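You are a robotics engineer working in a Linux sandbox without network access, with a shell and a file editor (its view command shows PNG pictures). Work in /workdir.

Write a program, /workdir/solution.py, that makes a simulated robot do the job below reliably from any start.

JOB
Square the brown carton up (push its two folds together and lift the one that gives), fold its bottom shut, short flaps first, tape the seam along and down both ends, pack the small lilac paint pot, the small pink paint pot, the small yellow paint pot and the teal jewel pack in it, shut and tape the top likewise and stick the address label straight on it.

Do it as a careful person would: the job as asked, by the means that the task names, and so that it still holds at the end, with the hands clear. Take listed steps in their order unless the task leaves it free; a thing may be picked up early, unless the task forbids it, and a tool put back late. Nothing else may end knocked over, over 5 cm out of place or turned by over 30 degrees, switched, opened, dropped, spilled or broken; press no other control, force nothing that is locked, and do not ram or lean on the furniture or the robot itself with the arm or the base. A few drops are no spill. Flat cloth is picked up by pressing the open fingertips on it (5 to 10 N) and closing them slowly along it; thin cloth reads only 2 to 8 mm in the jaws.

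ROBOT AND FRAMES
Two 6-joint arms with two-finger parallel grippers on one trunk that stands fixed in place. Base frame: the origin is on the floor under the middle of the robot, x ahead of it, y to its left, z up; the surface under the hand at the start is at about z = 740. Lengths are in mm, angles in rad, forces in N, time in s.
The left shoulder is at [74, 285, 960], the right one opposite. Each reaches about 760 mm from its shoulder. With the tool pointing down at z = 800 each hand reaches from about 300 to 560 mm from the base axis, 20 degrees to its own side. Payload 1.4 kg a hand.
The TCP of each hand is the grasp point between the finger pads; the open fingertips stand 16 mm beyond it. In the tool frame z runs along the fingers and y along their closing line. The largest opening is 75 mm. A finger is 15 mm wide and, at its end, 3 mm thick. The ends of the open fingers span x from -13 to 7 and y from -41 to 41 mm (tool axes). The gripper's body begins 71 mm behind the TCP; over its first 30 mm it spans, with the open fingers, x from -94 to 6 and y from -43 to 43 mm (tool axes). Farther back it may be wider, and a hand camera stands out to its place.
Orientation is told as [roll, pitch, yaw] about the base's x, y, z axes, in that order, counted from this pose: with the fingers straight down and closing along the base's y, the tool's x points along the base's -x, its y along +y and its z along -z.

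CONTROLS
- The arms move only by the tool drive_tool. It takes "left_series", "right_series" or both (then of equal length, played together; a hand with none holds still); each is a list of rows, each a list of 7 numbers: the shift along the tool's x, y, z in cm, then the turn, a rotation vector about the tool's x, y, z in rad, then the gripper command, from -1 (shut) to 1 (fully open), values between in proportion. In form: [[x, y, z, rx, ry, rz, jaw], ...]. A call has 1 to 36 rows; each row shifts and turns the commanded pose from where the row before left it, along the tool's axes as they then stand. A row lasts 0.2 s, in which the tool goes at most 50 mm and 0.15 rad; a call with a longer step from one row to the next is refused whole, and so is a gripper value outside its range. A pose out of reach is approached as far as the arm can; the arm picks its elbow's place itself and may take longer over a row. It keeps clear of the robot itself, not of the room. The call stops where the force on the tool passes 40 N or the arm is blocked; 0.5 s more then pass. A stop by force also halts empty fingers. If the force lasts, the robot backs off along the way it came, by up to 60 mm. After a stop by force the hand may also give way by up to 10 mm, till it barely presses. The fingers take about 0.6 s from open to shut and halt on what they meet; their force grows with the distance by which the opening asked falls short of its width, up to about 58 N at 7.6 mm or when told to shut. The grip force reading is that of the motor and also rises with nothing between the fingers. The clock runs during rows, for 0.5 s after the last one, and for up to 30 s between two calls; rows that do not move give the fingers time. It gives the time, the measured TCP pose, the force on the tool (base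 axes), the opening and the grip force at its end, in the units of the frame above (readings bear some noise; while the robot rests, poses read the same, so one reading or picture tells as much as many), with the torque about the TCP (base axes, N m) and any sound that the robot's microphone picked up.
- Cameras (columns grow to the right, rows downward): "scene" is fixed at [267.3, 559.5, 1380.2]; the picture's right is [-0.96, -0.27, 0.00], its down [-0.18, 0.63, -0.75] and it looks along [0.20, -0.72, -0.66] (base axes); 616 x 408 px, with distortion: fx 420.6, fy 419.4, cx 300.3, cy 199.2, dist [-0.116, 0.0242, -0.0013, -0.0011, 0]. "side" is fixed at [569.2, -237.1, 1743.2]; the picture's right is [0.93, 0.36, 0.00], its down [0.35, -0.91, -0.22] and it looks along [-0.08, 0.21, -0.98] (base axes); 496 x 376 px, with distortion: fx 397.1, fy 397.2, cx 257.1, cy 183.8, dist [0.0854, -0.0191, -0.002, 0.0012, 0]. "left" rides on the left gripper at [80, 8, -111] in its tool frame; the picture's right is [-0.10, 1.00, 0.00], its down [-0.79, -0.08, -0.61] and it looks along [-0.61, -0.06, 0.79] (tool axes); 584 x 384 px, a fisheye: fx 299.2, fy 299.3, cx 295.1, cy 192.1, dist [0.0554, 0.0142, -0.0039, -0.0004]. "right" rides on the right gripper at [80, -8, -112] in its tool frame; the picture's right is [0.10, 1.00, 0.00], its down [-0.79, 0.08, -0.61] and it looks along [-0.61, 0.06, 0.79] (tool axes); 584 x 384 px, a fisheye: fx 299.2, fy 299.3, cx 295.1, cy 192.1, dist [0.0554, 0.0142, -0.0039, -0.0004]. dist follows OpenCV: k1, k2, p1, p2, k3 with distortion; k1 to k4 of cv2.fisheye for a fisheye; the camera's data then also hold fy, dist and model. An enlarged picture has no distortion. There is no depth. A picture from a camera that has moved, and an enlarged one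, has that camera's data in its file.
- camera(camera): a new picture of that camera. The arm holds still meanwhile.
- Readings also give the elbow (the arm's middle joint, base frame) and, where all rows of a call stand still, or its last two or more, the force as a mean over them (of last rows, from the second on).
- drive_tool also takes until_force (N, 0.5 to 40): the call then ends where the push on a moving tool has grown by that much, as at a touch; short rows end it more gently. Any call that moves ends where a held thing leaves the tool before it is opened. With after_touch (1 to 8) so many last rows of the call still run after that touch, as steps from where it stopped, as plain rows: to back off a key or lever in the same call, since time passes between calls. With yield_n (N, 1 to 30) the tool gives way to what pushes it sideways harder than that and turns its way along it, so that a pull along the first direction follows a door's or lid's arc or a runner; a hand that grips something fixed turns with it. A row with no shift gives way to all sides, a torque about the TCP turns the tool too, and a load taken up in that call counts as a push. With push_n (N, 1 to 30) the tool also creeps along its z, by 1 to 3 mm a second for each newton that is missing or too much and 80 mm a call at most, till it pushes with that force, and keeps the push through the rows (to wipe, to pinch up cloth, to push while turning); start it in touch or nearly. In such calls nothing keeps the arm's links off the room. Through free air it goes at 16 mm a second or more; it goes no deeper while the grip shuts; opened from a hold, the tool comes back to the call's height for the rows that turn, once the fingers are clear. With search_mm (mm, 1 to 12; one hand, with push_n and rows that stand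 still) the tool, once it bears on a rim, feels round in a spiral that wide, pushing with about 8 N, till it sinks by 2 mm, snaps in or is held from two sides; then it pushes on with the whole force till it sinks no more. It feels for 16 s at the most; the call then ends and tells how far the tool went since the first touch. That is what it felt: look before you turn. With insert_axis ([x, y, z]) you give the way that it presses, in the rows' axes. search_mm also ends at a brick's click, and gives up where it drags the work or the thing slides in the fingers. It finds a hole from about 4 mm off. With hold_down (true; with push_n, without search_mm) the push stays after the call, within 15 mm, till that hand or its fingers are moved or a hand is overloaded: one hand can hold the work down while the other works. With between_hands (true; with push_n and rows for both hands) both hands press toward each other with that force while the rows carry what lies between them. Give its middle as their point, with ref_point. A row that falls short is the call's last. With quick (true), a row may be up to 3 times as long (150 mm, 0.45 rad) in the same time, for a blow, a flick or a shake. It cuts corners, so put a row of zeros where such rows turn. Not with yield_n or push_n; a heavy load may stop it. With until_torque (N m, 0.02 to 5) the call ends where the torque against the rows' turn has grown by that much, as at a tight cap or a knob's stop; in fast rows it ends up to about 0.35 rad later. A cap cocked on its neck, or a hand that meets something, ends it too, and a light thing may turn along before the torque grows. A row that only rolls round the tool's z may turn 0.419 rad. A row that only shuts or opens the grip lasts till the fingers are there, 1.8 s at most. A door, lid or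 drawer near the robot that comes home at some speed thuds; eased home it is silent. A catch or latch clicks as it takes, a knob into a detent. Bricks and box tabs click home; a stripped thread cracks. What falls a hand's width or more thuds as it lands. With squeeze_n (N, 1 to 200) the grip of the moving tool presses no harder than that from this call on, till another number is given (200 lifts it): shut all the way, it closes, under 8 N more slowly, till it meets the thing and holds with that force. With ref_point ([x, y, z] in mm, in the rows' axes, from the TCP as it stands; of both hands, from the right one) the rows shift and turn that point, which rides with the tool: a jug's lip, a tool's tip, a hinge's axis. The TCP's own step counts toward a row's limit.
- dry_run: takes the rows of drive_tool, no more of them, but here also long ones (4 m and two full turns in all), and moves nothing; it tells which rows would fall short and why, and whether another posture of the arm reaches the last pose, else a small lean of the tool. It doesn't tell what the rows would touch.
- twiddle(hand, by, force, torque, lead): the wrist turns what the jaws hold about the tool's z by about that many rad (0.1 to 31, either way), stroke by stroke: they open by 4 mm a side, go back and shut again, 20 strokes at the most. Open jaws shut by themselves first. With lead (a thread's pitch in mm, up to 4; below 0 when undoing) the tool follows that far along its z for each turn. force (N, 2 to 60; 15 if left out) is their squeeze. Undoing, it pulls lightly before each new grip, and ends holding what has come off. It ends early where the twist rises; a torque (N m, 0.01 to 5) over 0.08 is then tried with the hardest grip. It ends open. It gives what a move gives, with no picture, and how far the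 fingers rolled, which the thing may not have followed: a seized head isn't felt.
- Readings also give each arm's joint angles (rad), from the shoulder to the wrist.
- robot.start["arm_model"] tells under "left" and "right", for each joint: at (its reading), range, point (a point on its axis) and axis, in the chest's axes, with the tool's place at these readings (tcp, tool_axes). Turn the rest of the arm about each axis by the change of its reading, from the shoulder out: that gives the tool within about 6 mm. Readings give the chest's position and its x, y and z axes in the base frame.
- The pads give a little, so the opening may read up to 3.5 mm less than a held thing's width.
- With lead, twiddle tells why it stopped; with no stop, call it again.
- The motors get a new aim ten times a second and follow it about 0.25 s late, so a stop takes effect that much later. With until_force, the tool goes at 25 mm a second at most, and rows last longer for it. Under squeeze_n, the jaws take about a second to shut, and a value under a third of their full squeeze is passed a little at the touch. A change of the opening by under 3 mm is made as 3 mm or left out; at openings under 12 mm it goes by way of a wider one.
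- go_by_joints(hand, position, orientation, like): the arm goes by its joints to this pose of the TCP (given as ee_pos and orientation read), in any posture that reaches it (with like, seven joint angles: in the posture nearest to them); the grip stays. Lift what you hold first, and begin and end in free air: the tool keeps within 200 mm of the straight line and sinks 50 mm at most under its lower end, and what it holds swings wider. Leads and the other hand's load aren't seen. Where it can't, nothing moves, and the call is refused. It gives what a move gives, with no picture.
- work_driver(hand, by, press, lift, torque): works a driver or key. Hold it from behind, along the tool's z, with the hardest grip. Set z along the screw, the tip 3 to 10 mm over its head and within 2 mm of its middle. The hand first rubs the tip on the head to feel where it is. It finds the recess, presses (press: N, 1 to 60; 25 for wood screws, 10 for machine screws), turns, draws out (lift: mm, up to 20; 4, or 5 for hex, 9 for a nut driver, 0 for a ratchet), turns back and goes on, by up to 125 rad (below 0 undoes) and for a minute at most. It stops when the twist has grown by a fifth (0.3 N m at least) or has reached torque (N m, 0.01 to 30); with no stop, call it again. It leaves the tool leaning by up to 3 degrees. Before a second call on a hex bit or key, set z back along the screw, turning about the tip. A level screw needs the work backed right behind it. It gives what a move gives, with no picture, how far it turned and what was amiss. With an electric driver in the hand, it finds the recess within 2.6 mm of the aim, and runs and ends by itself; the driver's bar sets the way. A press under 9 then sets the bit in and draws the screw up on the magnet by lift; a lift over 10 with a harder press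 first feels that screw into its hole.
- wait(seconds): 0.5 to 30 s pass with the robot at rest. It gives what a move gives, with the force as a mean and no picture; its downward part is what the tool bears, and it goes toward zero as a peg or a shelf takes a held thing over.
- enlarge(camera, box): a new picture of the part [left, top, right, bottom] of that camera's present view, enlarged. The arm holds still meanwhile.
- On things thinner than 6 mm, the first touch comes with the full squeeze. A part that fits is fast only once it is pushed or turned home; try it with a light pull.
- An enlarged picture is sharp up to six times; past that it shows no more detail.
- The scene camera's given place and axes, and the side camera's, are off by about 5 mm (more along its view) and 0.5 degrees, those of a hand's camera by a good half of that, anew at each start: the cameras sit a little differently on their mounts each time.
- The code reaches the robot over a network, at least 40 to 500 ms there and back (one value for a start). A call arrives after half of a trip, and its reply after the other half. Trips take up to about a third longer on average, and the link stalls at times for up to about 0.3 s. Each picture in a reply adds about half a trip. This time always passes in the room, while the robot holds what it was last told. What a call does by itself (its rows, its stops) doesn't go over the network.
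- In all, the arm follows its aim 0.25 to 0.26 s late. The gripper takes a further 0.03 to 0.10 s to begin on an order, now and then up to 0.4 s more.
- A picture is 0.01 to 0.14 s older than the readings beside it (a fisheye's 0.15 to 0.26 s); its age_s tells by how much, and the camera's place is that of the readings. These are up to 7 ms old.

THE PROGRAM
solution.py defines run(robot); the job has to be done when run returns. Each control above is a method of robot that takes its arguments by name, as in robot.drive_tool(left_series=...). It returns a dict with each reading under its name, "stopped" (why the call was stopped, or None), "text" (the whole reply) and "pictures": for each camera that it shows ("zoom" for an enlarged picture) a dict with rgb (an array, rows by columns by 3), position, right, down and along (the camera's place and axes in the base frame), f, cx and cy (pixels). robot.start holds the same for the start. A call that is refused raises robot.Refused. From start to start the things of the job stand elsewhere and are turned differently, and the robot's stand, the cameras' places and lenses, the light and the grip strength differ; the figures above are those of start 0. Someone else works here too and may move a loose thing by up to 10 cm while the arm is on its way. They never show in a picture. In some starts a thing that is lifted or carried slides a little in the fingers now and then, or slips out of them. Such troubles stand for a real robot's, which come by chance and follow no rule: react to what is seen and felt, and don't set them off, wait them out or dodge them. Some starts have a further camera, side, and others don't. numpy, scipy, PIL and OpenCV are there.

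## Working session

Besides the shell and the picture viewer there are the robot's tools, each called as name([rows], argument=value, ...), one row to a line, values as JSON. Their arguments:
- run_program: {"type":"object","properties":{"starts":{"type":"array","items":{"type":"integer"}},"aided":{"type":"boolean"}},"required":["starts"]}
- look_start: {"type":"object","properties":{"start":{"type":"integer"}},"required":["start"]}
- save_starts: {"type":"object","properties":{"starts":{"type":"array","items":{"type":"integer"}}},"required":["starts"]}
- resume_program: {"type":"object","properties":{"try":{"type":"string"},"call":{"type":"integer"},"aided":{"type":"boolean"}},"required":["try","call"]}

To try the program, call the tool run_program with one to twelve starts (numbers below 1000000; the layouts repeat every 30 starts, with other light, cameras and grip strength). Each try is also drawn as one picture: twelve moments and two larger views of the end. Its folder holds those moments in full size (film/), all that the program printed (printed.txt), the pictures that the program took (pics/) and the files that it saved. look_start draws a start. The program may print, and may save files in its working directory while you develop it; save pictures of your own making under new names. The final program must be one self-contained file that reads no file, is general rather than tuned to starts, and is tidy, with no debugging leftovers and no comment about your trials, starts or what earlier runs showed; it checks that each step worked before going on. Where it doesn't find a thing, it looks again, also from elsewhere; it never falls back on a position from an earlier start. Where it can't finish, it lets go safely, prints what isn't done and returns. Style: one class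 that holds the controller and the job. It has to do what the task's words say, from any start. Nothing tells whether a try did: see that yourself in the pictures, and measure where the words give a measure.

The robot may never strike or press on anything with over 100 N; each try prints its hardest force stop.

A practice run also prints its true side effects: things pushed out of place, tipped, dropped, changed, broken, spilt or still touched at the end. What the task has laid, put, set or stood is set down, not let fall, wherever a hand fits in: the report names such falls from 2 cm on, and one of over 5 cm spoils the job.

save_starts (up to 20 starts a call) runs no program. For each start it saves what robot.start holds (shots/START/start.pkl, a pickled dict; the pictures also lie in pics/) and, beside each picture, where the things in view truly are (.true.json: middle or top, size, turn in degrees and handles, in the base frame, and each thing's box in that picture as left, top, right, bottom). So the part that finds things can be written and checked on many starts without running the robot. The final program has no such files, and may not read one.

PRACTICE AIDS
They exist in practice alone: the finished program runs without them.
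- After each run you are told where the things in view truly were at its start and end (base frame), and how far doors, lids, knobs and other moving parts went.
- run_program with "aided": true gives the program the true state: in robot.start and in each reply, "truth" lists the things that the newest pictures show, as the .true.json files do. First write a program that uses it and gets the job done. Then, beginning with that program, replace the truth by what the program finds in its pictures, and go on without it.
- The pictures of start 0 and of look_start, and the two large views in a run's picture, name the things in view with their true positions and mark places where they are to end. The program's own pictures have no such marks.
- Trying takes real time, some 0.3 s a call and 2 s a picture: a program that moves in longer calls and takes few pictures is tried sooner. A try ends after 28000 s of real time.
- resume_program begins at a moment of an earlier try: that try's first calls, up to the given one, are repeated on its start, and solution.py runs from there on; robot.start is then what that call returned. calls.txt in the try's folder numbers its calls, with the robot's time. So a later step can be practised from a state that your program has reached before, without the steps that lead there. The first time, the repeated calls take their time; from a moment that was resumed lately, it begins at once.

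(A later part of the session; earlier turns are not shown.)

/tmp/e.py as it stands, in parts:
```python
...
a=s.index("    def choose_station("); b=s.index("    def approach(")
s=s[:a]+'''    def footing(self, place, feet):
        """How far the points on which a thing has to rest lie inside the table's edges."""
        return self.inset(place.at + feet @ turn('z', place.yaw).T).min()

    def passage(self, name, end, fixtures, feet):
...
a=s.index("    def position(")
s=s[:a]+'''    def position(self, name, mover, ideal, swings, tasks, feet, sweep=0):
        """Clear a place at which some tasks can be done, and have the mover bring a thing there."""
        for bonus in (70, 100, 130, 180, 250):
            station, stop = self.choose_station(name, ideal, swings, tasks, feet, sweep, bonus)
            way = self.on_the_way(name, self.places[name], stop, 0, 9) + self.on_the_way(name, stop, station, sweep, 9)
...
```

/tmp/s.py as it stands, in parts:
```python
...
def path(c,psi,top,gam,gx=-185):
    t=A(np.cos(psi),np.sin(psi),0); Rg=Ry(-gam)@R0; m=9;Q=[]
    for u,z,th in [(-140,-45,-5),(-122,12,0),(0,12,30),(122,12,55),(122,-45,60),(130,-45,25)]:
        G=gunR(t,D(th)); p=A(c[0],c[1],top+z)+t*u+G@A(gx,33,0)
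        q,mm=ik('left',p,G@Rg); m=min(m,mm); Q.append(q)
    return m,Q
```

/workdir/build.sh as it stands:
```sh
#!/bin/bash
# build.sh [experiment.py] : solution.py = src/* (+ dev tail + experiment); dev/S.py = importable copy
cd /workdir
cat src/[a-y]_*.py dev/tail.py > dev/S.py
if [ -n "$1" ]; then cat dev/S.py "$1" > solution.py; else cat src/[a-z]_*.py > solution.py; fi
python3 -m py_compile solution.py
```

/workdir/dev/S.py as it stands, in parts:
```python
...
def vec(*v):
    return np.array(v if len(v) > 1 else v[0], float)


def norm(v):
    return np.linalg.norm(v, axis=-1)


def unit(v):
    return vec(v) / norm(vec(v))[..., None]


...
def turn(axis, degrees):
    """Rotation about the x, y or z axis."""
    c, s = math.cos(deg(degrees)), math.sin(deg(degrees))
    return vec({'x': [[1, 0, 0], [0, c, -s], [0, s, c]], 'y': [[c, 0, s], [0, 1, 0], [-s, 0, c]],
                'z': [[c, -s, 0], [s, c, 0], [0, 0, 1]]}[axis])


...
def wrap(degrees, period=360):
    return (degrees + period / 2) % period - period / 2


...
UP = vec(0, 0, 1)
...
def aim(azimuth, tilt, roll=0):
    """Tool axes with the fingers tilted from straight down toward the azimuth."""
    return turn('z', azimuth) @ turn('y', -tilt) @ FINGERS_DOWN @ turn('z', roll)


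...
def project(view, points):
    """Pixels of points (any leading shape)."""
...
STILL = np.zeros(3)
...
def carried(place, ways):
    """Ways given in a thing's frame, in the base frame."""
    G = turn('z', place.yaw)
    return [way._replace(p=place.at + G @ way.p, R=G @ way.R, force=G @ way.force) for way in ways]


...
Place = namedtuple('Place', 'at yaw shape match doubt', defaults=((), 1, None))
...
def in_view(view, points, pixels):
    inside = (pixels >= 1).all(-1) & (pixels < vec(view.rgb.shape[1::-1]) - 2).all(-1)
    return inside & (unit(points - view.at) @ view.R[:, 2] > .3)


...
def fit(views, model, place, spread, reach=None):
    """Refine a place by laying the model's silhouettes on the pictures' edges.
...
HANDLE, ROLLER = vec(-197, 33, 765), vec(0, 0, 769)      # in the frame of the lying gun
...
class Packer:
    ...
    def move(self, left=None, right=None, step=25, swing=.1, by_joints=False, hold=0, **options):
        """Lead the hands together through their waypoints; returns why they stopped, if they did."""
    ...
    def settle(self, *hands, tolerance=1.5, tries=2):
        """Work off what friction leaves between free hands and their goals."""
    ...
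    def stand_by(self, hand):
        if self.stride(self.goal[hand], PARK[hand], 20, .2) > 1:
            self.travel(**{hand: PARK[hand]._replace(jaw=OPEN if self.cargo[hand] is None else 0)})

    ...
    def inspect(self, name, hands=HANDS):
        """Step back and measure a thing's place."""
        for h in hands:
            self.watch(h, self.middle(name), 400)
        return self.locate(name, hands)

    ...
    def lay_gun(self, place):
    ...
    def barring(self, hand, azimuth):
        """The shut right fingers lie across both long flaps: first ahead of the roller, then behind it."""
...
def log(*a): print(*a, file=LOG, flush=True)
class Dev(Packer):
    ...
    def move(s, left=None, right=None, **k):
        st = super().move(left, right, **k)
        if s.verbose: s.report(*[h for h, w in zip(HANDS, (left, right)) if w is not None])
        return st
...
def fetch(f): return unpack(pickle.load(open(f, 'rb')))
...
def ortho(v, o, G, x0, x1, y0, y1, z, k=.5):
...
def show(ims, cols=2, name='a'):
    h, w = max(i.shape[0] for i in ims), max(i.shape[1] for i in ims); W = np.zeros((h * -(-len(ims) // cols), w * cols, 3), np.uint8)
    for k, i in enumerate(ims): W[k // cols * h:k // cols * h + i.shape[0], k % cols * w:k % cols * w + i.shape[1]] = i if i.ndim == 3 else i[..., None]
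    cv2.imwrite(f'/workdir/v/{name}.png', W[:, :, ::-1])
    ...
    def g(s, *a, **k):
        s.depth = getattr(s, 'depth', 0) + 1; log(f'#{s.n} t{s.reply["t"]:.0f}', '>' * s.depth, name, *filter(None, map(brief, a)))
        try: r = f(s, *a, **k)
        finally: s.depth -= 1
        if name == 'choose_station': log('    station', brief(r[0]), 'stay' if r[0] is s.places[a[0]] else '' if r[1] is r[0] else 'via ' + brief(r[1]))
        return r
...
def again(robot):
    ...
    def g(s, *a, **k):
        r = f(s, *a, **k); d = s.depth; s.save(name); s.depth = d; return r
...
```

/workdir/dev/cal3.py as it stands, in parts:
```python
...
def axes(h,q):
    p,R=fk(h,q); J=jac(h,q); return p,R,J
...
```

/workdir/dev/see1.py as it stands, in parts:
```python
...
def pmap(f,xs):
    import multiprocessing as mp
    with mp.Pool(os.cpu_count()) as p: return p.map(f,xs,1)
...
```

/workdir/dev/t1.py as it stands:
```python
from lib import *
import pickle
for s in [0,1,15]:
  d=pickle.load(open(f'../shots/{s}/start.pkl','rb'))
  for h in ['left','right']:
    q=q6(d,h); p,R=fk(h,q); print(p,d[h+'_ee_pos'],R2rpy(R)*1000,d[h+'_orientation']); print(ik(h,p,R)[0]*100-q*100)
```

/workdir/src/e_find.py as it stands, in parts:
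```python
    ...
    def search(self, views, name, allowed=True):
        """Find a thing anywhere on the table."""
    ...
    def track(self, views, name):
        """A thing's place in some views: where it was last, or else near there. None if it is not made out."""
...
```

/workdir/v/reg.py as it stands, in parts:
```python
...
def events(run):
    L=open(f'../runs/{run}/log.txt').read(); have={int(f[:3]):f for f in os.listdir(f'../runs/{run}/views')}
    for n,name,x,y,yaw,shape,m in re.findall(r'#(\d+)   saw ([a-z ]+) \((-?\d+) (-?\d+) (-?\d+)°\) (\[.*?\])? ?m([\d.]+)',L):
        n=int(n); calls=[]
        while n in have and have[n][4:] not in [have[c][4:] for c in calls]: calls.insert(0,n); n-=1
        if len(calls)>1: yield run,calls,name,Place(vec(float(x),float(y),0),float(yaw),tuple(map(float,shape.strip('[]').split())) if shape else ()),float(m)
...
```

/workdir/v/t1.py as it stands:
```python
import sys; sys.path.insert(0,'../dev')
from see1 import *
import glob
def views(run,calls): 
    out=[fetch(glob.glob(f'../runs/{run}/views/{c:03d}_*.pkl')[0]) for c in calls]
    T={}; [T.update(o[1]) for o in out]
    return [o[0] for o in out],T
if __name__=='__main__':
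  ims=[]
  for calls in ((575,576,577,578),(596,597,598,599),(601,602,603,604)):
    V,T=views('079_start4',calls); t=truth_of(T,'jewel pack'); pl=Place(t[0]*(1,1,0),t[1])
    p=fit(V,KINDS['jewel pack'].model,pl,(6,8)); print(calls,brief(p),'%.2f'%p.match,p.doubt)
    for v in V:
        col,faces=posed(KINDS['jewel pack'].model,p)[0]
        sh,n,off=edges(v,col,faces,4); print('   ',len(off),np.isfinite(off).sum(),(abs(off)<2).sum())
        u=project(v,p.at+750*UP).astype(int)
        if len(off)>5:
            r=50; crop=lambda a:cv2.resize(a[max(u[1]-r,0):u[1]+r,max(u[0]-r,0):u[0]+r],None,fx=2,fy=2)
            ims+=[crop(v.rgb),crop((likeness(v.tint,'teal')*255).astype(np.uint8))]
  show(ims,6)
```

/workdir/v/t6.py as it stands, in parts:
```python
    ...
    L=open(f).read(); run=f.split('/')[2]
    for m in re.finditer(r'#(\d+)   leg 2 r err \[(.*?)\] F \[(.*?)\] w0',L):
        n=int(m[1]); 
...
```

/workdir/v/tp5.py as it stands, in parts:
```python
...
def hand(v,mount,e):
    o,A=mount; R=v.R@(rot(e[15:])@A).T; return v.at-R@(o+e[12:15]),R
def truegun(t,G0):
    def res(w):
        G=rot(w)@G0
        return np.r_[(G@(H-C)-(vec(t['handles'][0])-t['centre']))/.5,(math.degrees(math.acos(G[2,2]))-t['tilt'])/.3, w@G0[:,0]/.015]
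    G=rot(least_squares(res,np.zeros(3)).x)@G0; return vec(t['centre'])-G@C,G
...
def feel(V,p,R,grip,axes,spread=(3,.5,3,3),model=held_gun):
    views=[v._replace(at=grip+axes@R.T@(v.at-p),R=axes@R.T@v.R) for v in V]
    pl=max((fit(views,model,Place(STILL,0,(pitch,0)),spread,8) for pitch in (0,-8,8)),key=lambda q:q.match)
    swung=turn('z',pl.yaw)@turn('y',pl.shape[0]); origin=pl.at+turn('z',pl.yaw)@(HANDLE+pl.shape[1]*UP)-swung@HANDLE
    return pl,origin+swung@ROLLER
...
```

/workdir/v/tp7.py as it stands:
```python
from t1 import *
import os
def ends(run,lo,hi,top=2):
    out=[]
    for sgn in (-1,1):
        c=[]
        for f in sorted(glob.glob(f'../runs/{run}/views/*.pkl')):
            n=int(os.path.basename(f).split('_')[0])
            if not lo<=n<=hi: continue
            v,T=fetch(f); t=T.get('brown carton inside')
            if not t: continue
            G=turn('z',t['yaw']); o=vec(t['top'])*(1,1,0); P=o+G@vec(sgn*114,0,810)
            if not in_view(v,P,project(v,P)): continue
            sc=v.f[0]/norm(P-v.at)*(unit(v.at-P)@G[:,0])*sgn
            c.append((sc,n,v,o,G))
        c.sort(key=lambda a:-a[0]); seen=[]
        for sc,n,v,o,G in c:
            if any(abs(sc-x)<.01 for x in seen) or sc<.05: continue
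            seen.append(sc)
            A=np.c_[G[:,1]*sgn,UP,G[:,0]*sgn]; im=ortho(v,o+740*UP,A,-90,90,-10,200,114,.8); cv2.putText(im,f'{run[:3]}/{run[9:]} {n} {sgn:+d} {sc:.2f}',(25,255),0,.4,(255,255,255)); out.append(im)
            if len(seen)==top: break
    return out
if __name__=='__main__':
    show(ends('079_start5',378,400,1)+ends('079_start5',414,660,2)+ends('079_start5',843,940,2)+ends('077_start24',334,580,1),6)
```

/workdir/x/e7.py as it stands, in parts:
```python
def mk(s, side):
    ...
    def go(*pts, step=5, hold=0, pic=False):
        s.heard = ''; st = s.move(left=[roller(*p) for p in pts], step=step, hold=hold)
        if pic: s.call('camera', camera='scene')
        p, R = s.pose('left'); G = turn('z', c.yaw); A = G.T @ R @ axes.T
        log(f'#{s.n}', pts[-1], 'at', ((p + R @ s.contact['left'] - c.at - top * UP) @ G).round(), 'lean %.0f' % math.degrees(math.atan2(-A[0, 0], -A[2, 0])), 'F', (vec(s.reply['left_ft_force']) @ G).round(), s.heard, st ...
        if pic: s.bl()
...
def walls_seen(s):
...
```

resume_program(try="081_start24", call=293, aided=true)

```text
start 24: the program ran to its end; ended at 494 s after 19 calls; force stops 0; side effects: class carton back is still touched; class carton front bottom is still touched; class gun is still touched; class carton back bottom is still touched; picture: runs/089_start24/film.png
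truly, at the start (base frame, mm): brown carton middle [411.0, 33.0, 742.0], turned -72.0 degrees; small lilac paint pot middle [312.0, -321.0, 759.0], turned 157.0 degrees; brown carton inside top [368.0, 19.0, 818.0], turned -72.0 degrees; small pink paint pot middle [469.0, -315.0, 759.0], turned -79.0 degrees; small yellow paint pot middle [297.0, -185.0, 759.0], turned -104.0 degrees; teal jewel pack middle [377.0, -411.0, 753.0], turned 26.0 degrees; address label middle [601.0, -312.0, 815.0], turned -96.0 degrees; brown carton left bottom flap middle [319.0, 39.0, 748.0], turned to 0.0 degrees (shut 90.0, open 0.0); brown carton front bottom flap middle [326.0, 5.0, 742.0], turned to 0.0 degrees (shut 90.0, open 0.0); brown carton left wall middle [400.0, 66.0, 748.0], turned to 2.0 degrees (shut 90.0, open 0.0); brown carton back bottom flap middle [374.0, -138.0, 751.0], turned to 0.0 degrees (shut 90.0, open 0.0); brown carton right bottom flap middle [388.0, -170.0, 744.0], turned to -0.0 degrees (shut 90.0, open 0.0); brown carton back wall middle [458.0, -110.0, 751.0], turned to 178.0 degrees (shut 90.0, open 0.0); brown carton left top flap middle [480.0, 93.0, 748.0], turned to 0.0 degrees (shut 90.0, open 0.0); brown carton front top flap middle [495.0, 61.0, 742.0], turned to 0.0 degrees (shut 90.0, open 0.0); label feeder middle [627.0, -314.0, 777.0], turned -96.0 degrees
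truly, at the end (base frame, mm): brown carton middle [376.0, 68.0, 866.0], turned -156.0 degrees; small lilac paint pot middle [312.0, -321.0, 759.0], turned 157.0 degrees; brown carton inside top [407.0, -2.0, 911.0], turned -156.0 degrees; small pink paint pot middle [469.0, -315.0, 759.0], turned -79.0 degrees; small yellow paint pot middle [297.0, -185.0, 759.0], turned -104.0 degrees; teal jewel pack middle [377.0, -411.0, 753.0], turned 26.0 degrees; address label middle [601.0, -312.0, 815.0], turned -96.0 degrees; brown carton left bottom flap middle [472.0, 28.0, 911.0], turned to 93.5 degrees (shut 90.0, open 0.0); brown carton front bottom flap middle [391.0, 33.0, 917.0], turned to 90.5 degrees (shut 90.0, open 0.0); brown carton back bottom flap middle [419.0, -39.0, 918.0], turned to 88.5 degrees (shut 90.0, open 0.0); red tape gun middle [215.0, -76.0, 1144.0], turned 106.0 degrees; brown carton left wall middle [507.0, 43.0, 866.0], turned to 88.2 degrees (shut 90.0, open 0.0); brown carton back wall middle [434.0, -74.0, 866.0], turned to 91.8 degrees (shut 90.0, open 0.0); brown carton right bottom flap middle [338.0, -34.0, 912.0], turned to 92.4 degrees (shut 90.0, open 0.0); brown carton left top flap middle [506.0, 42.0, 781.0], turned to 1.1 degrees (shut 90.0, open 0.0); brown carton front top flap middle [376.0, 68.0, 778.0], turned to 0.3 degrees (shut 90.0, open 0.0)
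truly, parts that move: brown carton left bottom flap turns from 90 (shut) to 0 (open) degrees: 0 at the start, 0 to 93.5 on the way, 93.5 at the end; brown carton front bottom flap turns from 90 (shut) to 0 (open) degrees: 0 at the start, 0 to 90.5 on the way, 90.5 at the end; brown carton left wall turns from 90 (shut) to 0 (open) degrees: 2 at the start, 2 to 88.2 on the way, 88.2 at the end; brown carton back bottom flap turns from 90 (shut) to 0 (open) degrees: 0 at the start, 0 to 88.5 on the way, 88.5 at the end; brown carton right bottom flap turns from 90 (shut) to 0 (open) degrees: -0 at the start, -0 to 92.4 on the way, 92.4 at the end; brown carton back wall turns from 90 (shut) to 0 (open) degrees: 178 at the start, 91.8 to 178 on the way, 91.8 at the end; brown carton left top flap turns from 90 (shut) to 0 (open) degrees: 0 at the start, 0 to 1.1 on the way, 1.1 at the end; brown carton front top flap turns from 90 (shut) to 0 (open) degrees: 0 at the start, 0 to 0.3 on the way, 0.3 at the end
```

```bash
cd /workdir; cut -c1-250 runs/089_start24/log.txt; tail -3 runs/089_start24/printed.txt
```

```text
resumed /workdir/runs/081_start24/log.txt 293
-160 75 0 0 first bad side [] every row is in reach
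-150 21 0 0 first bad side [] every row is in reach
-145 -20 0 0 first bad side -20 
-140 -60 0 0 first bad side -15 
-160 -60 0 0 first bad side -15 
-160 -20 0 0 first bad side -20 
-150 21 12 0 first bad side [] 
-145 -20 12 0 first bad side -25 
-140 -60 12 0 first bad side -25 
-145 -20 24 0 first bad side [] 
-140 -60 24 0 first bad side [] 
-126 -60 0 4 first bad side -25 
-126 -60 0 7 first bad side -60 
-126 -60 0 10 first bad side [] 
-126 -10 0 7 first bad side [] 
-126 -60 12 7 first bad side [] 
-126 -10 12 7 first bad side [] 
-104 12 10 0.5 first bad side [] 
-50 12 10 0.5 first bad side [] 
```

```bash
cd /workdir; cat > x/e8.py <<'E'
def run(robot):
    s = again(robot); roller, go = mk(s, -12); c = s.places['carton']; right = lambda k, **o: s.move(right=carried(c, s.barring('right', 73)[k]), **o)
    go((-150, 21, 20), (-142, -62, 20), step=18); s.settle('left')
    go((-126, -62, 20, 6.5), hold=4)
    for z in range(-56, 11, 6): go((-126, z, 20, 6.5), pic=z in (-14, 10))
    go((-127, 4, 20, 1)); go((-125, 14, 16, .5), (-108, 16, 12, .5), step=6, hold=2); go((-106, 12, 10, .5, 4)); go((-104, 12, 10, .5, 10))
    for x in range(-96, -49, 8): go((x, 12, 10, .5, 12))
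    right(3, step=15); go((92, 12, 10, .5, 12), step=8); right(4, step=12, hold=1)
    go((102, 12, 42, .5, 10)); go((108, 12, 44, .5, 8)); go((116, 12, 48, .5, 1.5)); go((132, 6, 52), (132, -6, 54), hold=2)
    go((125, -6, 54, -6.5), hold=2, pic=True)
    for z in range(-12, -80, -6): go((125, z, 56, -6.5))
    for t in (48, 42, 36, 30, 24): go((125 + max(0, 40 - t) * .45, -78, t, -6.5), hold=1, pic=t == 24)
    go((137, -72, 30), (160, -55, 35), (150, 41, 25), step=10); right(5, step=15)
    s.stand_by('right'); s.lay_gun(s.gun_rest); s.inspect('carton'); walls_seen(s)
E
cat x/tp.py x/e8.py > x/e7.py; ./build.sh x/e7.py
```

```text
(no output)
```

resume_program(try="081_start24", call=293, aided=true)

```text
start 24: the program ran to its end; ended at 616 s after 76 calls; force stops 0; side effects: none; picture: runs/090_start24/film.png
truly, at the start (base frame, mm): brown carton middle [411.0, 33.0, 742.0], turned -72.0 degrees; small lilac paint pot middle [312.0, -321.0, 759.0], turned 157.0 degrees; brown carton inside top [368.0, 19.0, 818.0], turned -72.0 degrees; small pink paint pot middle [469.0, -315.0, 759.0], turned -79.0 degrees; small yellow paint pot middle [297.0, -185.0, 759.0], turned -104.0 degrees; teal jewel pack middle [377.0, -411.0, 753.0], turned 26.0 degrees; address label middle [601.0, -312.0, 815.0], turned -96.0 degrees; brown carton left bottom flap middle [319.0, 39.0, 748.0], turned to 0.0 degrees (shut 90.0, open 0.0); brown carton front bottom flap middle [326.0, 5.0, 742.0], turned to 0.0 degrees (shut 90.0, open 0.0); brown carton left wall middle [400.0, 66.0, 748.0], turned to 2.0 degrees (shut 90.0, open 0.0); brown carton back bottom flap middle [374.0, -138.0, 751.0], turned to 0.0 degrees (shut 90.0, open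 0.0); brown carton right bottom flap middle [388.0, -170.0, 744.0], turned to -0.0 degrees (shut 90.0, open 0.0); brown carton back wall middle [458.0, -110.0, 751.0], turned to 178.0 degrees (shut 90.0, open 0.0); brown carton left top flap middle [480.0, 93.0, 748.0], turned to 0.0 degrees (shut 90.0, open 0.0); brown carton front top flap middle [495.0, 61.0, 742.0], turned to 0.0 degrees (shut 90.0, open 0.0); label feeder middle [627.0, -314.0, 777.0], turned -96.0 degrees
truly, at the end (base frame, mm): brown carton middle [375.0, 68.0, 866.0], turned -156.0 degrees; small lilac paint pot middle [312.0, -321.0, 759.0], turned 157.0 degrees; brown carton inside top [406.0, -2.0, 911.0], turned -156.0 degrees; small pink paint pot middle [469.0, -315.0, 759.0], turned -79.0 degrees; small yellow paint pot middle [297.0, -185.0, 759.0], turned -104.0 degrees; teal jewel pack middle [377.0, -411.0, 753.0], turned 26.0 degrees; address label middle [601.0, -312.0, 815.0], turned -96.0 degrees; red tape gun middle [325.0, 342.0, 769.0], turned 69.0 degrees; brown carton right wall middle [302.0, -48.0, 866.0], turned to 88.5 degrees (shut 90.0, open 0.0); brown carton right bottom flap middle [337.0, -33.0, 912.0], turned to 92.4 degrees (shut 90.0, open 0.0); brown carton front bottom flap middle [390.0, 33.0, 917.0], turned to 90.5 degrees (shut 90.0, open 0.0); brown carton back wall middle [434.0, -74.0, 866.0], turned to 91.5 degrees (shut 90.0, open 0.0); brown carton back bottom flap middle [418.0, -39.0, 917.0], turned to 90.3 degrees (shut 90.0, open 0.0); brown carton right top flap middle [302.0, -48.0, 782.0], turned to 0.0 degrees (shut 90.0, open 0.0); brown carton front top flap middle [375.0, 68.0, 778.0], turned to 0.7 degrees (shut 90.0, open 0.0);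 brown carton left bottom flap middle [471.0, 28.0, 910.0], turned to 94.5 degrees (shut 90.0, open 0.0)
truly, parts that move: brown carton left bottom flap turns from 90 (shut) to 0 (open) degrees: 0 at the start, 0 to 94.5 on the way, 94.5 at the end; brown carton front bottom flap turns from 90 (shut) to 0 (open) degrees: 0 at the start, 0 to 90.5 on the way, 90.5 at the end; brown carton left wall turns from 90 (shut) to 0 (open) degrees: 2 at the start, 2 to 88.5 on the way, 88.5 at the end; brown carton back bottom flap turns from 90 (shut) to 0 (open) degrees: 0 at the start, 0 to 90.5 on the way, 90.3 at the end; brown carton right bottom flap turns from 90 (shut) to 0 (open) degrees: -0 at the start, -0 to 92.4 on the way, 92.4 at the end; brown carton back wall turns from 90 (shut) to 0 (open) degrees: 178 at the start, 91.5 to 178 on the way, 91.5 at the end; brown carton left top flap turns from 90 (shut) to 0 (open) degrees: 0 at the start, 0 to 1.1 on the way, 1.1 at the end; brown carton front top flap turns from 90 (shut) to 0 (open) degrees: 0 at the start, 0 to 2.3 on the way, 0.7 at the end
```

```bash
cd /workdir; grep -v "note: None heard" runs/090_start24/log.txt | cut -c1-120; cat runs/090_start24/printed.txt | tail -3; cd v; OMP_NUM_THREADS=1 python3 -c "
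from tp7 import *
show(ends('090_start24',350,400,1),2)"
```

```text
resumed /workdir/runs/081_start24/log.txt 293
#294 (-142, -62, 20) at [-143.   -6.  -68.] lean 20 F [-2. -0. -2.]  
#297 (-126, -62, 20, 6.5) at [-133.  -16.  -60.] lean 19 F [-11.   7.  -4.]  
#298 (-126, -56, 20, 6.5) at [-132.  -16.  -59.] lean 19 F [-9. -0. -9.]  
#299 (-126, -50, 20, 6.5) at [-131.  -14.  -54.] lean 20 F [-9. -0. -9.]  
#300 (-126, -44, 20, 6.5) at [-131.  -13.  -50.] lean 20 F [-8. -0. -8.]  
#301 (-126, -38, 20, 6.5) at [-129.  -13.  -45.] lean 19 F [-7. -0. -9.]  
#302 (-126, -32, 20, 6.5) at [-129.  -13.  -41.] lean 19 F [-7. -1. -9.] heard: rip 
#303 (-126, -26, 20, 6.5) at [-127.  -11.  -36.] lean 20 F [-7. -0. -9.]  
#304 (-126, -20, 20, 6.5) at [-127.  -10.  -31.] lean 20 F [-9.  1. -8.]  
#306 (-126, -14, 20, 6.5) at [-127.  -10.  -25.] lean 20 F [-8.  0. -9.] heard: rip 
#306 T:  bb=88 fb=90 lb=93 rb=92 ([408.0, -2.0, 911.0], -156.0) 90
#307 (-126, -8, 20, 6.5) at [-127.  -10.  -20.] lean 20 F [ -7.   1. -10.]  
#308 (-126, -2, 20, 6.5) at [-127.  -10.  -13.] lean 20 F [ -8.  -0. -10.]  
#309 (-126, 4, 20, 6.5) at [-112.  -20.    9.] lean 18 F [-4.  0. -5.] heard: rip 
#311 (-126, 10, 20, 6.5) at [-49. -26.  19.] lean 10 F [-0.  1. -7.]  
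#311 T:  bb=88 fb=90 lb=93 rb=92 ([408.0, -2.0, 911.0], -156.0) 90
#312 (-127, 4, 20, 1) at [-105.  -27.   14.] lean 17 F [ 1. -3. -3.]  
#313 (-108, 16, 12, 0.5) at [-100.  -17.   17.] lean 11 F [ 0.  0. -8.]  
#314 (-106, 12, 10, 0.5, 4) at [-100.  -12.    7.] lean 9 F [ 2. -4.  1.]  
#315 (-104, 12, 10, 0.5, 10) at [-98. -11.   5.] lean 9 F [-1.  1.  5.]  
#316 (-96, 12, 10, 0.5, 12) at [-93. -13.   5.] lean 9 F [-4.  4.  7.]  
#317 (-88, 12, 10, 0.5, 12) at [-87. -12.   5.] lean 9 F [-4.  3.  6.] heard: rip 
#318 (-80, 12, 10, 0.5, 12) at [-80. -12.   5.] lean 9 F [-4.  2.  6.]  
#319 (-72, 12, 10, 0.5, 12) at [-72. -12.   5.] lean 9 F [-3.  2.  4.] heard: rip 
#320 (-64, 12, 10, 0.5, 12) at [-64. -11.   5.] lean 9 F [-3.  2.  6.]  
#321 (-56, 12, 10, 0.5, 12) at [-57. -12.   5.] lean 10 F [-3.  3.  5.]  
#323 (92, 12, 10, 0.5, 12) at [ 86. -13.   5.] lean 10 F [-4.  3.  6.] heard: rip, rip 
#325 (102, 12, 42, 0.5, 10) at [119. -14.  -7.] lean 38 F [-5.  4.  1.] heard: snap 
#326 (108, 12, 44, 0.5, 8) at [120. -14.  -8.] lean 41 F [-7.  4.  0.]  
#327 (116, 12, 48, 0.5, 1.5) at [130. -17.   3.] lean 44 F [-9.  4. -5.]  
#328 (132, -6, 54) at [131. -16.  -3.] lean 53 F [-10.   5.  -5.]  
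#330 (125, -6, 54, -6.5) at [117. -12.  -6.] lean 56 F [14. -5. -3.]  
#330 T:  bb=90 fb=90 lb=94 rb=92 ([406.0, -2.0, 911.0], -156.0) 90
#331 (125, -12, 56, -6.5) at [116. -12.  -6.] lean 56 F [-4.  5. -4.]  
#332 (125, -18, 56, -6.5) at [116. -12.  -7.] lean 57 F [ 6.  0. -2.]  
#333 (125, -24, 56, -6.5) at [116. -13.  -7.] lean 57 F [ 6. -0.  0.]  
#334 (125, -30, 56, -6.5) at [116. -13.  -6.] lean 57 F [ 8. -1.  2.]  
#335 (125, -36, 56, -6.5) at [116. -13.  -7.] lean 57 F [ 8. -1.  2.]  
#336 (125, -42, 56, -6.5) at [116. -13.  -7.] lean 58 F [8. 0. 4.]  
#337 (125, -48, 56, -6.5) at [116. -13.  -7.] lean 58 F [8. 0. 5.]  
#338 (125, -54, 56, -6.5) at [116. -13.  -7.] lean 58 F [ 8. -0.  4.]  
#339 (125, -60, 56, -6.5) at [116. -14.  -7.] lean 59 F [9. 1. 7.]  
#340 (125, -66, 56, -6.5) at [116. -14.  -8.] lean 60 F [9. 0. 7.]  
#341 (125, -72, 56, -6.5) at [116. -15.  -8.] lean 61 F [9. 1. 7.]  
#342 (125, -78, 56, -6.5) at [116. -16.  -9.] lean 62 F [9. 1. 8.]  
#343 (125.0, -78, 48, -6.5) at [116. -21.  -7.] lean 56 F [15. -1.  8.]  
#344 (125.0, -78, 42, -6.5) at [117. -24.  -7.] lean 47 F [14. -0.  9.]  
#345 (126.8, -78, 36, -6.5) at [117. -27.  -6.] lean 39 F [12.  1. 10.]  
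#346 (129.5, -78, 30, -6.5) at [116. -31.  -6.] lean 31 F [10.  0.  9.]  
#348 (132.2, -78, 24, -6.5) at [115. -34.  -5.] lean 24 F [ 7. -0. 11.]  
#348 T:  bb=90 fb=90 lb=94 rb=92 ([406.0, -2.0, 911.0], -156.0) 90
#349 (150, 41, 25) at [154. -18.  35.] lean 25 F [ 1.  1. -7.]  
#351 t582 > lay_gun (414 472 70°)
#357 t596 > inspect carton
#363   saw carton (401 0 24°) [917.  92.  88.  90.  87.  81.] m0.92 err [-4.7  2.4] -0.0°
#363 T:  bb=90 fb=90 lb=94 rb=92 ([406.0, -2.0, 911.0], -156.0) 90
wall -1 right 1.00 365
wall 1 left 0.58 368
```

View /workdir/v/a.png

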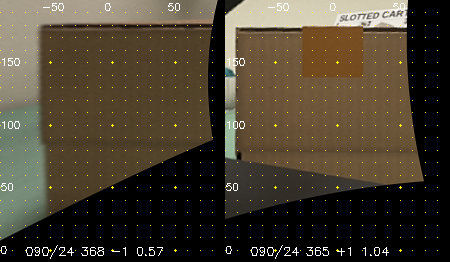

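```bash
cd /workdir/v; cat > tp11.py <<'E'
from tp7 import *
def tops(run,lo,hi,z=918.7,n=1):
    c=[]
    for f in sorted(glob.glob(f'../runs/{run}/views/*.pkl')):
        if not lo<=int(os.path.basename(f).split('_')[0])<=hi: continue
        v,T=fetch(f); t=T.get('brown carton inside')
        if not t: continue
        o=vec(t['top'])*(1,1,0); P=o+z*UP
        if in_view(v,P,project(v,P)): c.append((v.f[0]/norm(P-v.at)*abs(unit(P-v.at)[2]),v,o,t['yaw'],f))
    c.sort(key=lambda a:-a[0]); out=[]
    for _,v,o,yaw,f in c[:n]:
        im=ortho(v,o,turn('z',28+wrap(yaw-28,180)),-130,130,-90,90,z,.8); cv2.putText(im,run+os.path.basename(f),(30,215),0,.4,(255,255,255)); out.append(im)
    return out
if __name__=='__main__':
    show(tops('090_start24',350,400)+tops('088_start24',350,400)+ends('088_start24',350,400,1),4)
E
OMP_NUM_THREADS=1 python3 tp11.py
```

```text
(no output)
```

View /workdir/v/a.png

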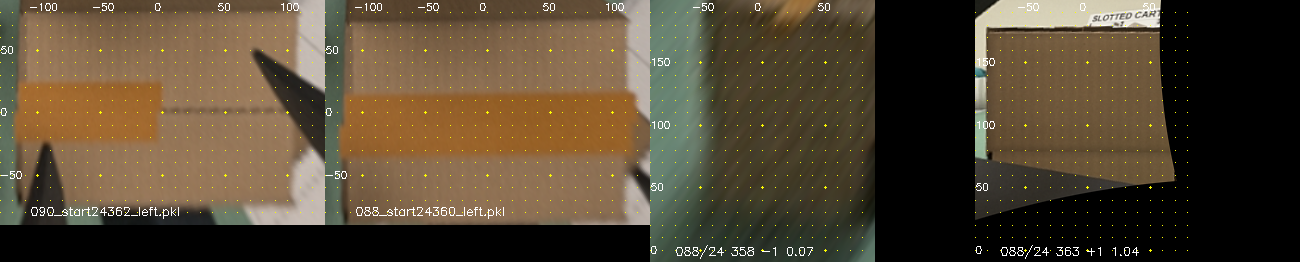

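```bash
cd /workdir; sed -n '/def watch/,/def tell_apart/p' src/e_find.py; cd v; cat > tp12.py <<'E'
from tp5 import *
import re,os
def one(E):
    run,n,V,t,mount,e=E; L=open(f'../runs/{run}/log.txt').read(); L=L[L.index(f'#{n}   grip'):]
    m=re.search(r'#(\d+)   saw carton \((\S+) (\S+) (\S+)°\) \[(.*?)\] m\S+ err \[(.*?)\] (\S+)°',L); g=vec([float(x) for x in m[6].split()]); yaw=float(m[4]); shape=[float(x) for x in m[5].split()]
    lat=g@turn('z',yaw)[:2,1]; out=f'{run} {n} gauge lat {lat:.1f} yawerr {m[7]}'
    p,R=hand(V[0],mount,e); grip,axes=vec(-197,33,762),aim(180,3.5); G0=R@axes.T; o0=p-G0@grip; o,G=truegun(t,G0); true=(o+G@ROLLER-o0)@G0
    res=[]
    for name,vs,sp in (('all',V,(3,.5,3,3)),('wrist',V[:1],(3,.5,3,3)),('w+s',V[:2],(3,.5,3,3)),('scene',V[1:2],(3,1,5,3))):
        pl,r=feel(vs,p,R,grip,axes,sp); res.append((r-true)[2]-lat)
    k=int(re.search(r'#(\d+)   leg 2 r',L)[1]); fs=[f for j in range(k+1,k+7) for f in glob.glob(f'../runs/{run}/views/{j:03d}_*.pkl')]; O=[fetch(f) for f in fs]; T={}; [T.update(o[1]) for o in O]
    s=Dev.__new__(Dev); s.places={'carton':Place(vec(float(m[2]),float(m[3]),0),yaw,(shape[0],90,90,90,90,90))}; s.things={}
    now=s.track([o[0] for o in O],'carton'); tt=T.get('brown carton inside')
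    if now and tt: out+=f' | pressed: moved {((now.at-s.places["carton"].at)@turn("z",yaw))[:2]} lat err {((now.at[:2]-tt["top"][:2]-g)@turn("z",yaw)[:2,:2])} yaw {wrap(now.yaw-tt["yaw"],180):.1f} m{now.match:.2f} {[os.path.basename(f)[4:-4] for f in fs]}'
    return out,res
import importlib
R=pmap(one,ev)
for o,r in R: print(o,vec(r))
A=vec([r for _,r in R]); print(np.median(A,0),A.std(0))
E
(cd ..; ./build.sh x/e7.py); OMP_NUM_THREADS=1 python3 tp12.py
```

```text
    def watch(self, hand, point, distance, aside=0):
        """Take a hand to where its camera has a clear view of a point."""
        offset, axes = self.mount[hand]
        ahead = bearing(point - BASE[hand]) + aside
        for share, tilt, swing in itertools.product((1, .8, 1.25, 1.6), (25, 10, 40, 55, 0), (0, 20, -20, 40, -40)):
            R = aim(ahead - SIDE[hand] * swing, tilt)
            way = Way(point - R @ (axes @ unit((0, -.3, 1)) * distance * share + offset), R, OPEN, STILL)
            if self.ease(hand, [way], floor=25) > 25:
                with contextlib.suppress(Trouble):
                    return self.travel(hold=4, **{hand: way})
                break
        return self.travel(hold=4, **{hand: PARK[hand]})

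    def middle(self, name):
        blocks = self.things[name]
        return np.mean([b.centre for b in blocks], 0)

    def track(self, views, name):
        """A thing's place in some views: where it was last, or else near there. None if it is not made out."""
        def best(starts, spread):
            return max((fit(views, kind.model, start, spread) for start in starts), key=lambda place: place.match)

        kind, last = KINDS[name], self.places[name]
        found = [best([last], (6, *kind.spread))]
        if name == 'blank' and found[0].match < .75:
            found.append(best([last._replace(shape=(opening,)) for opening in (2, 12, 25, 40, 55, 70, 85)], (14, 6, 6)))
        if max(place.match for place in found) < (.62 if name == 'carton' else .72):
            near = norm(MAP - last.at) < 280
            if name in ('blank', 'carton'):
                lump = [('brown', TABLE + 12 + (self.middle(name)[2] - TABLE) * .8, np.vstack([ring(35), ring(75)]))]
                peak = (next(scout(views, lump, [0], (self.inset(MAP) > 0) & near)).at - self.middle(name))[:2]
                for shape in [last.shape] + [place.shape for place in found[1:] if abs(place.shape[0] - last.shape[0]) > 10]:
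                    starts = [nudged(last._replace(shape=shape), np.r_[xy, yaw, np.zeros(len(shape))])
                              for yaw in (0, -20, 20, -40, 40) for xy in np.vstack([(0, 0), peak, peak + ring(45, count=6)])]
                    found.append(best([best(starts, np.r_[30, 15, np.minimum(kind.spread[1:], 2)])], (6, *kind.spread)))
            if name != 'carton':
                found += filter(None, [self.search(views, name, near)])
        place = max(found, key=lambda place: place.match)
        if norm(place.at - last.at) > 6:
            place = best([place], (6, *kind.spread))
        return place if place.match > kind.least and place.doubt[:2].max() < 2.2 else None

    def locate(self, name, hands=HANDS):
        """Measure a thing's place anew; where that fails, some hands go to look from elsewhere."""
        for aside in (0, 35, -35, None):
            place = self.track(self.pictures_of(self.middle(name)), name)
            if place:
                return self.note(name, place)
            if aside is not None:
                for h in hands:
                    self.watch(h, self.middle(name), 400, aside)
        raise Trouble(f'the {name} is not to be seen')

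    def inspect(self, name, hands=HANDS):
        """Step back and measure a thing's place."""
        for h in hands:
            self.watch(h, self.middle(name), 400)
        return self.locate(name, hands)

    def tell_apart(self, states):multiprocessing.pool.RemoteTraceback: 
"""
Traceback (most recent call last):
  File "/workdir/v/tp12.py", line 5, in one
    m=re.search(r'#(\d+)   saw carton \((\S+) (\S+) (\S+)°\) \[(.*?)\] m\S+ err \[(.*?)\] (\S+)°',L); g=vec([float(x) for x in m[6].split()]); yaw=float(m[4]); shape=[float(x) for x in m[5].split()]
                                                                                                                               ~^^^
TypeError: 'NoneType' object is not subscriptable
"""

The above exception was the direct cause of the following exception:

Traceback (most recent call last):
  File "/workdir/v/tp12.py", line 17, in <module>
    R=pmap(one,ev)
  File "/workdir/v/../dev/see1.py", line 24, in pmap
    with mp.Pool(os.cpu_count()) as p: return p.map(f,xs,1)
                                              ~~~~~^^^^^^^^
TypeError: 'NoneType' object is not subscriptable
```

```bash
cd /workdir/v; python3 - <<'E'
s=open('tp12.py').read()
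s=s.replace("""    m=re.search(r'#(\\d+)   saw carton \\((\\S+) (\\S+) (\\S+)°\\) \\[(.*?)\\] m\\S+ err \\[(.*?)\\] (\\S+)°',L); g=""","""    m=re.search(r'#(\\d+)   saw carton \\((\\S+) (\\S+) (\\S+)°\\) \\[(.*?)\\] m\\S+ err \\[(.*?)\\] (\\S+)°',L)
    if not m or 'leg 2 r' not in L: return run+' none',[np.nan]*4
    g=""").replace("np.median(A,0),A.std(0)","np.nanmedian(A,0),np.nanstd(A,0)").replace("fs=[f for j in range(k+1,k+7) for f in glob.glob(f'../runs/{run}/views/{j:03d}_*.pkl')];","fs=[f for j in range(k+1,k+7) for f in glob.glob(f'../runs/{run}/views/{j:03d}_*.pkl')]\n    if not fs: return out,res\n    pass;")
open('tp12.py','w').write(s)
E
OMP_NUM_THREADS=1 python3 tp12.py 2>&1 | tail -14; sed -n '/def pictures_of/,/^$/p' ../src/*.py
```

```text
077_start24 290 gauge lat 3.6 yawerr 0.7 | pressed: moved [-2.2 -6.1] lat err [0.7 1.1] yaw 1.4 m0.93 ['scene', 'side', 'right'] [ -6.7 -11.8  -6.3   0.9]
077_start5 375 gauge lat 2.1 yawerr 0.5 | pressed: moved [ 0.2 -4.5] lat err [2.5 0.5] yaw 0.6 m0.91 ['scene', 'side', 'right'] [-0.2 -7.8 -0.1 -0.1]
077_start7 270 gauge lat 6.6 yawerr -0.9 | pressed: moved [-0.4 -1.7] lat err [-1.1 -0.4] yaw 0.3 m0.92 ['scene', 'side', 'right'] [ -4.8 -11.   -4.5   0.1]
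077_start7 none [nan nan nan nan]
079_start24 287 gauge lat 4.2 yawerr 0.3 | pressed: moved [-2.5 -6.5] lat err [0.6 0.5] yaw 1.4 m0.96 ['scene', 'side', 'right'] [-6.5 -7.  -6.  -2.4]
079_start24 none [nan nan nan nan]
079_start4 308 gauge lat 2.7 yawerr -0.7 | pressed: moved [-0.6 -0.4] lat err [-0.8  0.4] yaw 0.4 m0.90 ['scene', 'side', 'right'] [-6.8 -8.2 -8.2  4.9]
079_start5 340 gauge lat 3.1 yawerr 0.4 | pressed: moved [-0.9 -6.4] lat err [2.3 0.2] yaw 0.4 m0.90 ['scene', 'side', 'right'] [ -2.  -11.1  -7.7  -0.7]
079_start5 810 gauge lat 2.7 yawerr 0.1 | pressed: moved [0.7 0.6] lat err [1.2 1.5] yaw 1.0 m0.92 ['scene', 'side', 'right'] [-0.9 -6.9 -7.2 -1.2]
080_start24 304 gauge lat 4.0 yawerr 0.3 | pressed: moved [-1.5 -5.7] lat err [-0.1  0. ] yaw 1.0 m0.92 ['scene', 'side', 'right'] [-7.5 -4.5 -6.   0.6]
081_start24 283 gauge lat 4.2 yawerr 0.3 | pressed: moved [-2.8 -6.6] lat err [0.4 0.4] yaw 0.7 m0.95 ['scene', 'side', 'right'] [ -5.3  -7.6  -9.7 -35.3]
[-5.3 -7.8 -6.3 -0.1] [ 2.6  2.3  2.6 11.3]
    def pictures_of(self, point):
        """Views from the fixed cameras, and from the hand cameras that face a point."""
        names = list(self.fixed)
        for h in HANDS:
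            (p, R), (offset, axes) = self.pose(h), self.mount[h]
            if unit(point - p - R @ offset) @ R @ axes[:, 2] > .55:
                names.append(h)
        return [self.look(name) for name in names]
```

```bash
cd /workdir/v; cat > tp13.py <<'E'
from tp5 import *
LAT=[3.6,2.1,6.6,5,4.2,4.2,2.7,3.1,2.7,4.0,4.2]
def rol(pl):
    swung=turn('z',pl.yaw)@turn('y',pl.shape[0]); return pl.at+turn('z',pl.yaw)@(HANDLE+pl.shape[1]*UP)-swung@HANDLE+swung@ROLLER
def one(E):
    run,n,V,t,mount,e=E
    p,R=hand(V[0],mount,e); out=[]
    grip,axes=vec(-197,33,765),aim(180,6); G0=R@axes.T; o0=p-G0@grip; o,G=truegun(t,G0); true=(o+G@ROLLER-o0)@G0
    views=[v._replace(at=grip+axes@R.T@(v.at-p),R=axes@R.T@v.R) for v in V]
    for vs in (views,views[:2]):
        pl=max((fit(vs,held_gun,Place(STILL,0,(pitch,4)),(4,.5,3,3),8) for pitch in (0,-8,8,16,24)),key=lambda q:q.match-.004*abs(q.shape[0]))
        pl=fit(vs,held_gun,pl,(3,.5,3,3),6); out.append(rol(pl)-true)
        for sp in ((2,1,4,2),(1,.7,3,3)):
            q=fit(vs[1:],held_gun,pl,sp,8); out.append(rol(q)-true)
    return vec(out),q.match
R=pmap(one,ev); A=vec([r[0] for r in R]); A[...,2]-=vec(LAT)[:,None]
for E,a,r in zip(ev,A,R): print(E[0],E[1],a[:,2],'x',a[:,0],'%.2f'%r[1])
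print(A.mean(0).T,A.std(0).T,sep='\n')
E
OMP_NUM_THREADS=1 python3 tp13.py 2>&1 | tail -20
```

```text
077_start24 290 [-4.4 -1.  -1.3 -1.8 -1.2 -1.2] x [ 1.9 -0.1  1.2  2.2  1.5  1.9] 0.73
077_start5 375 [ 0.  -0.6 -1.7 -0.3 -1.  -1.9] x [3.6 0.8 3.3 3.6 1.2 3.2] 0.69
077_start7 270 [-6.9 -9.2 -7.5 -3.4 -1.9 -2.1] x [-1.4 -2.  -1.6 -0.9 -1.6 -1.3] 0.84
077_start7 691 [-4.6 -3.7 -4.6 -3.9 -1.3 -2.2] x [-1.4 -2.7 -1.9 -1.4 -2.5 -1.8] 0.78
079_start24 287 [-5.4 -1.4 -2.  -5.9 -1.8 -2.3] x [-0.3 -1.4 -0.5 -0.5 -0.9 -0.4] 0.55
079_start24 326 [-4.6 -0.1 -0.  -5.  -1.  -1.1] x [ 0.7 -0.2  0.4  0.5 -0.2  0.4] 0.78
079_start4 308 [-5.1  5.1  5.8 -6.6  2.5  0.2] x [ 1.  -1.5 -0.1  0.6 -0.9  0. ] 0.55
079_start5 340 [-3.6 -1.6 -2.8 -3.  -1.3 -1.5] x [ 2.4 -0.3  1.7  2.7  0.3  2.1] 0.75
079_start5 810 [-3.6 -2.4 -2.1 -2.2 -2.6 -1.7] x [ 1.3 -0.9  0.4  1.9  0.3  1.3] 0.76
080_start24 304 [-6.8 -0.7 -0.8 -5.1  0.1 -0.4] x [-0.7 -1.4 -0.8 -0.3 -0.6 -0.3] 0.47
081_start24 283 [-6.4 -0.2 -0.7 -3.5 -1.4 -1.8] x [ 0.7 -0.6  0.4  1.   0.6  0.8] 0.49
[[ 0.7 -0.9  0.2  0.8 -0.3  0.5]
 [ 0.2  0.6  0.3  0.2  0.8  0.5]
 [-4.7 -1.4 -1.6 -3.7 -1.  -1.5]]
[[1.5 0.9 1.4 1.5 1.1 1.4]
 [3.1 3.  3.  2.7 2.3 2.6]
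 [1.8 3.2 3.1 1.8 1.3 0.8]]
```

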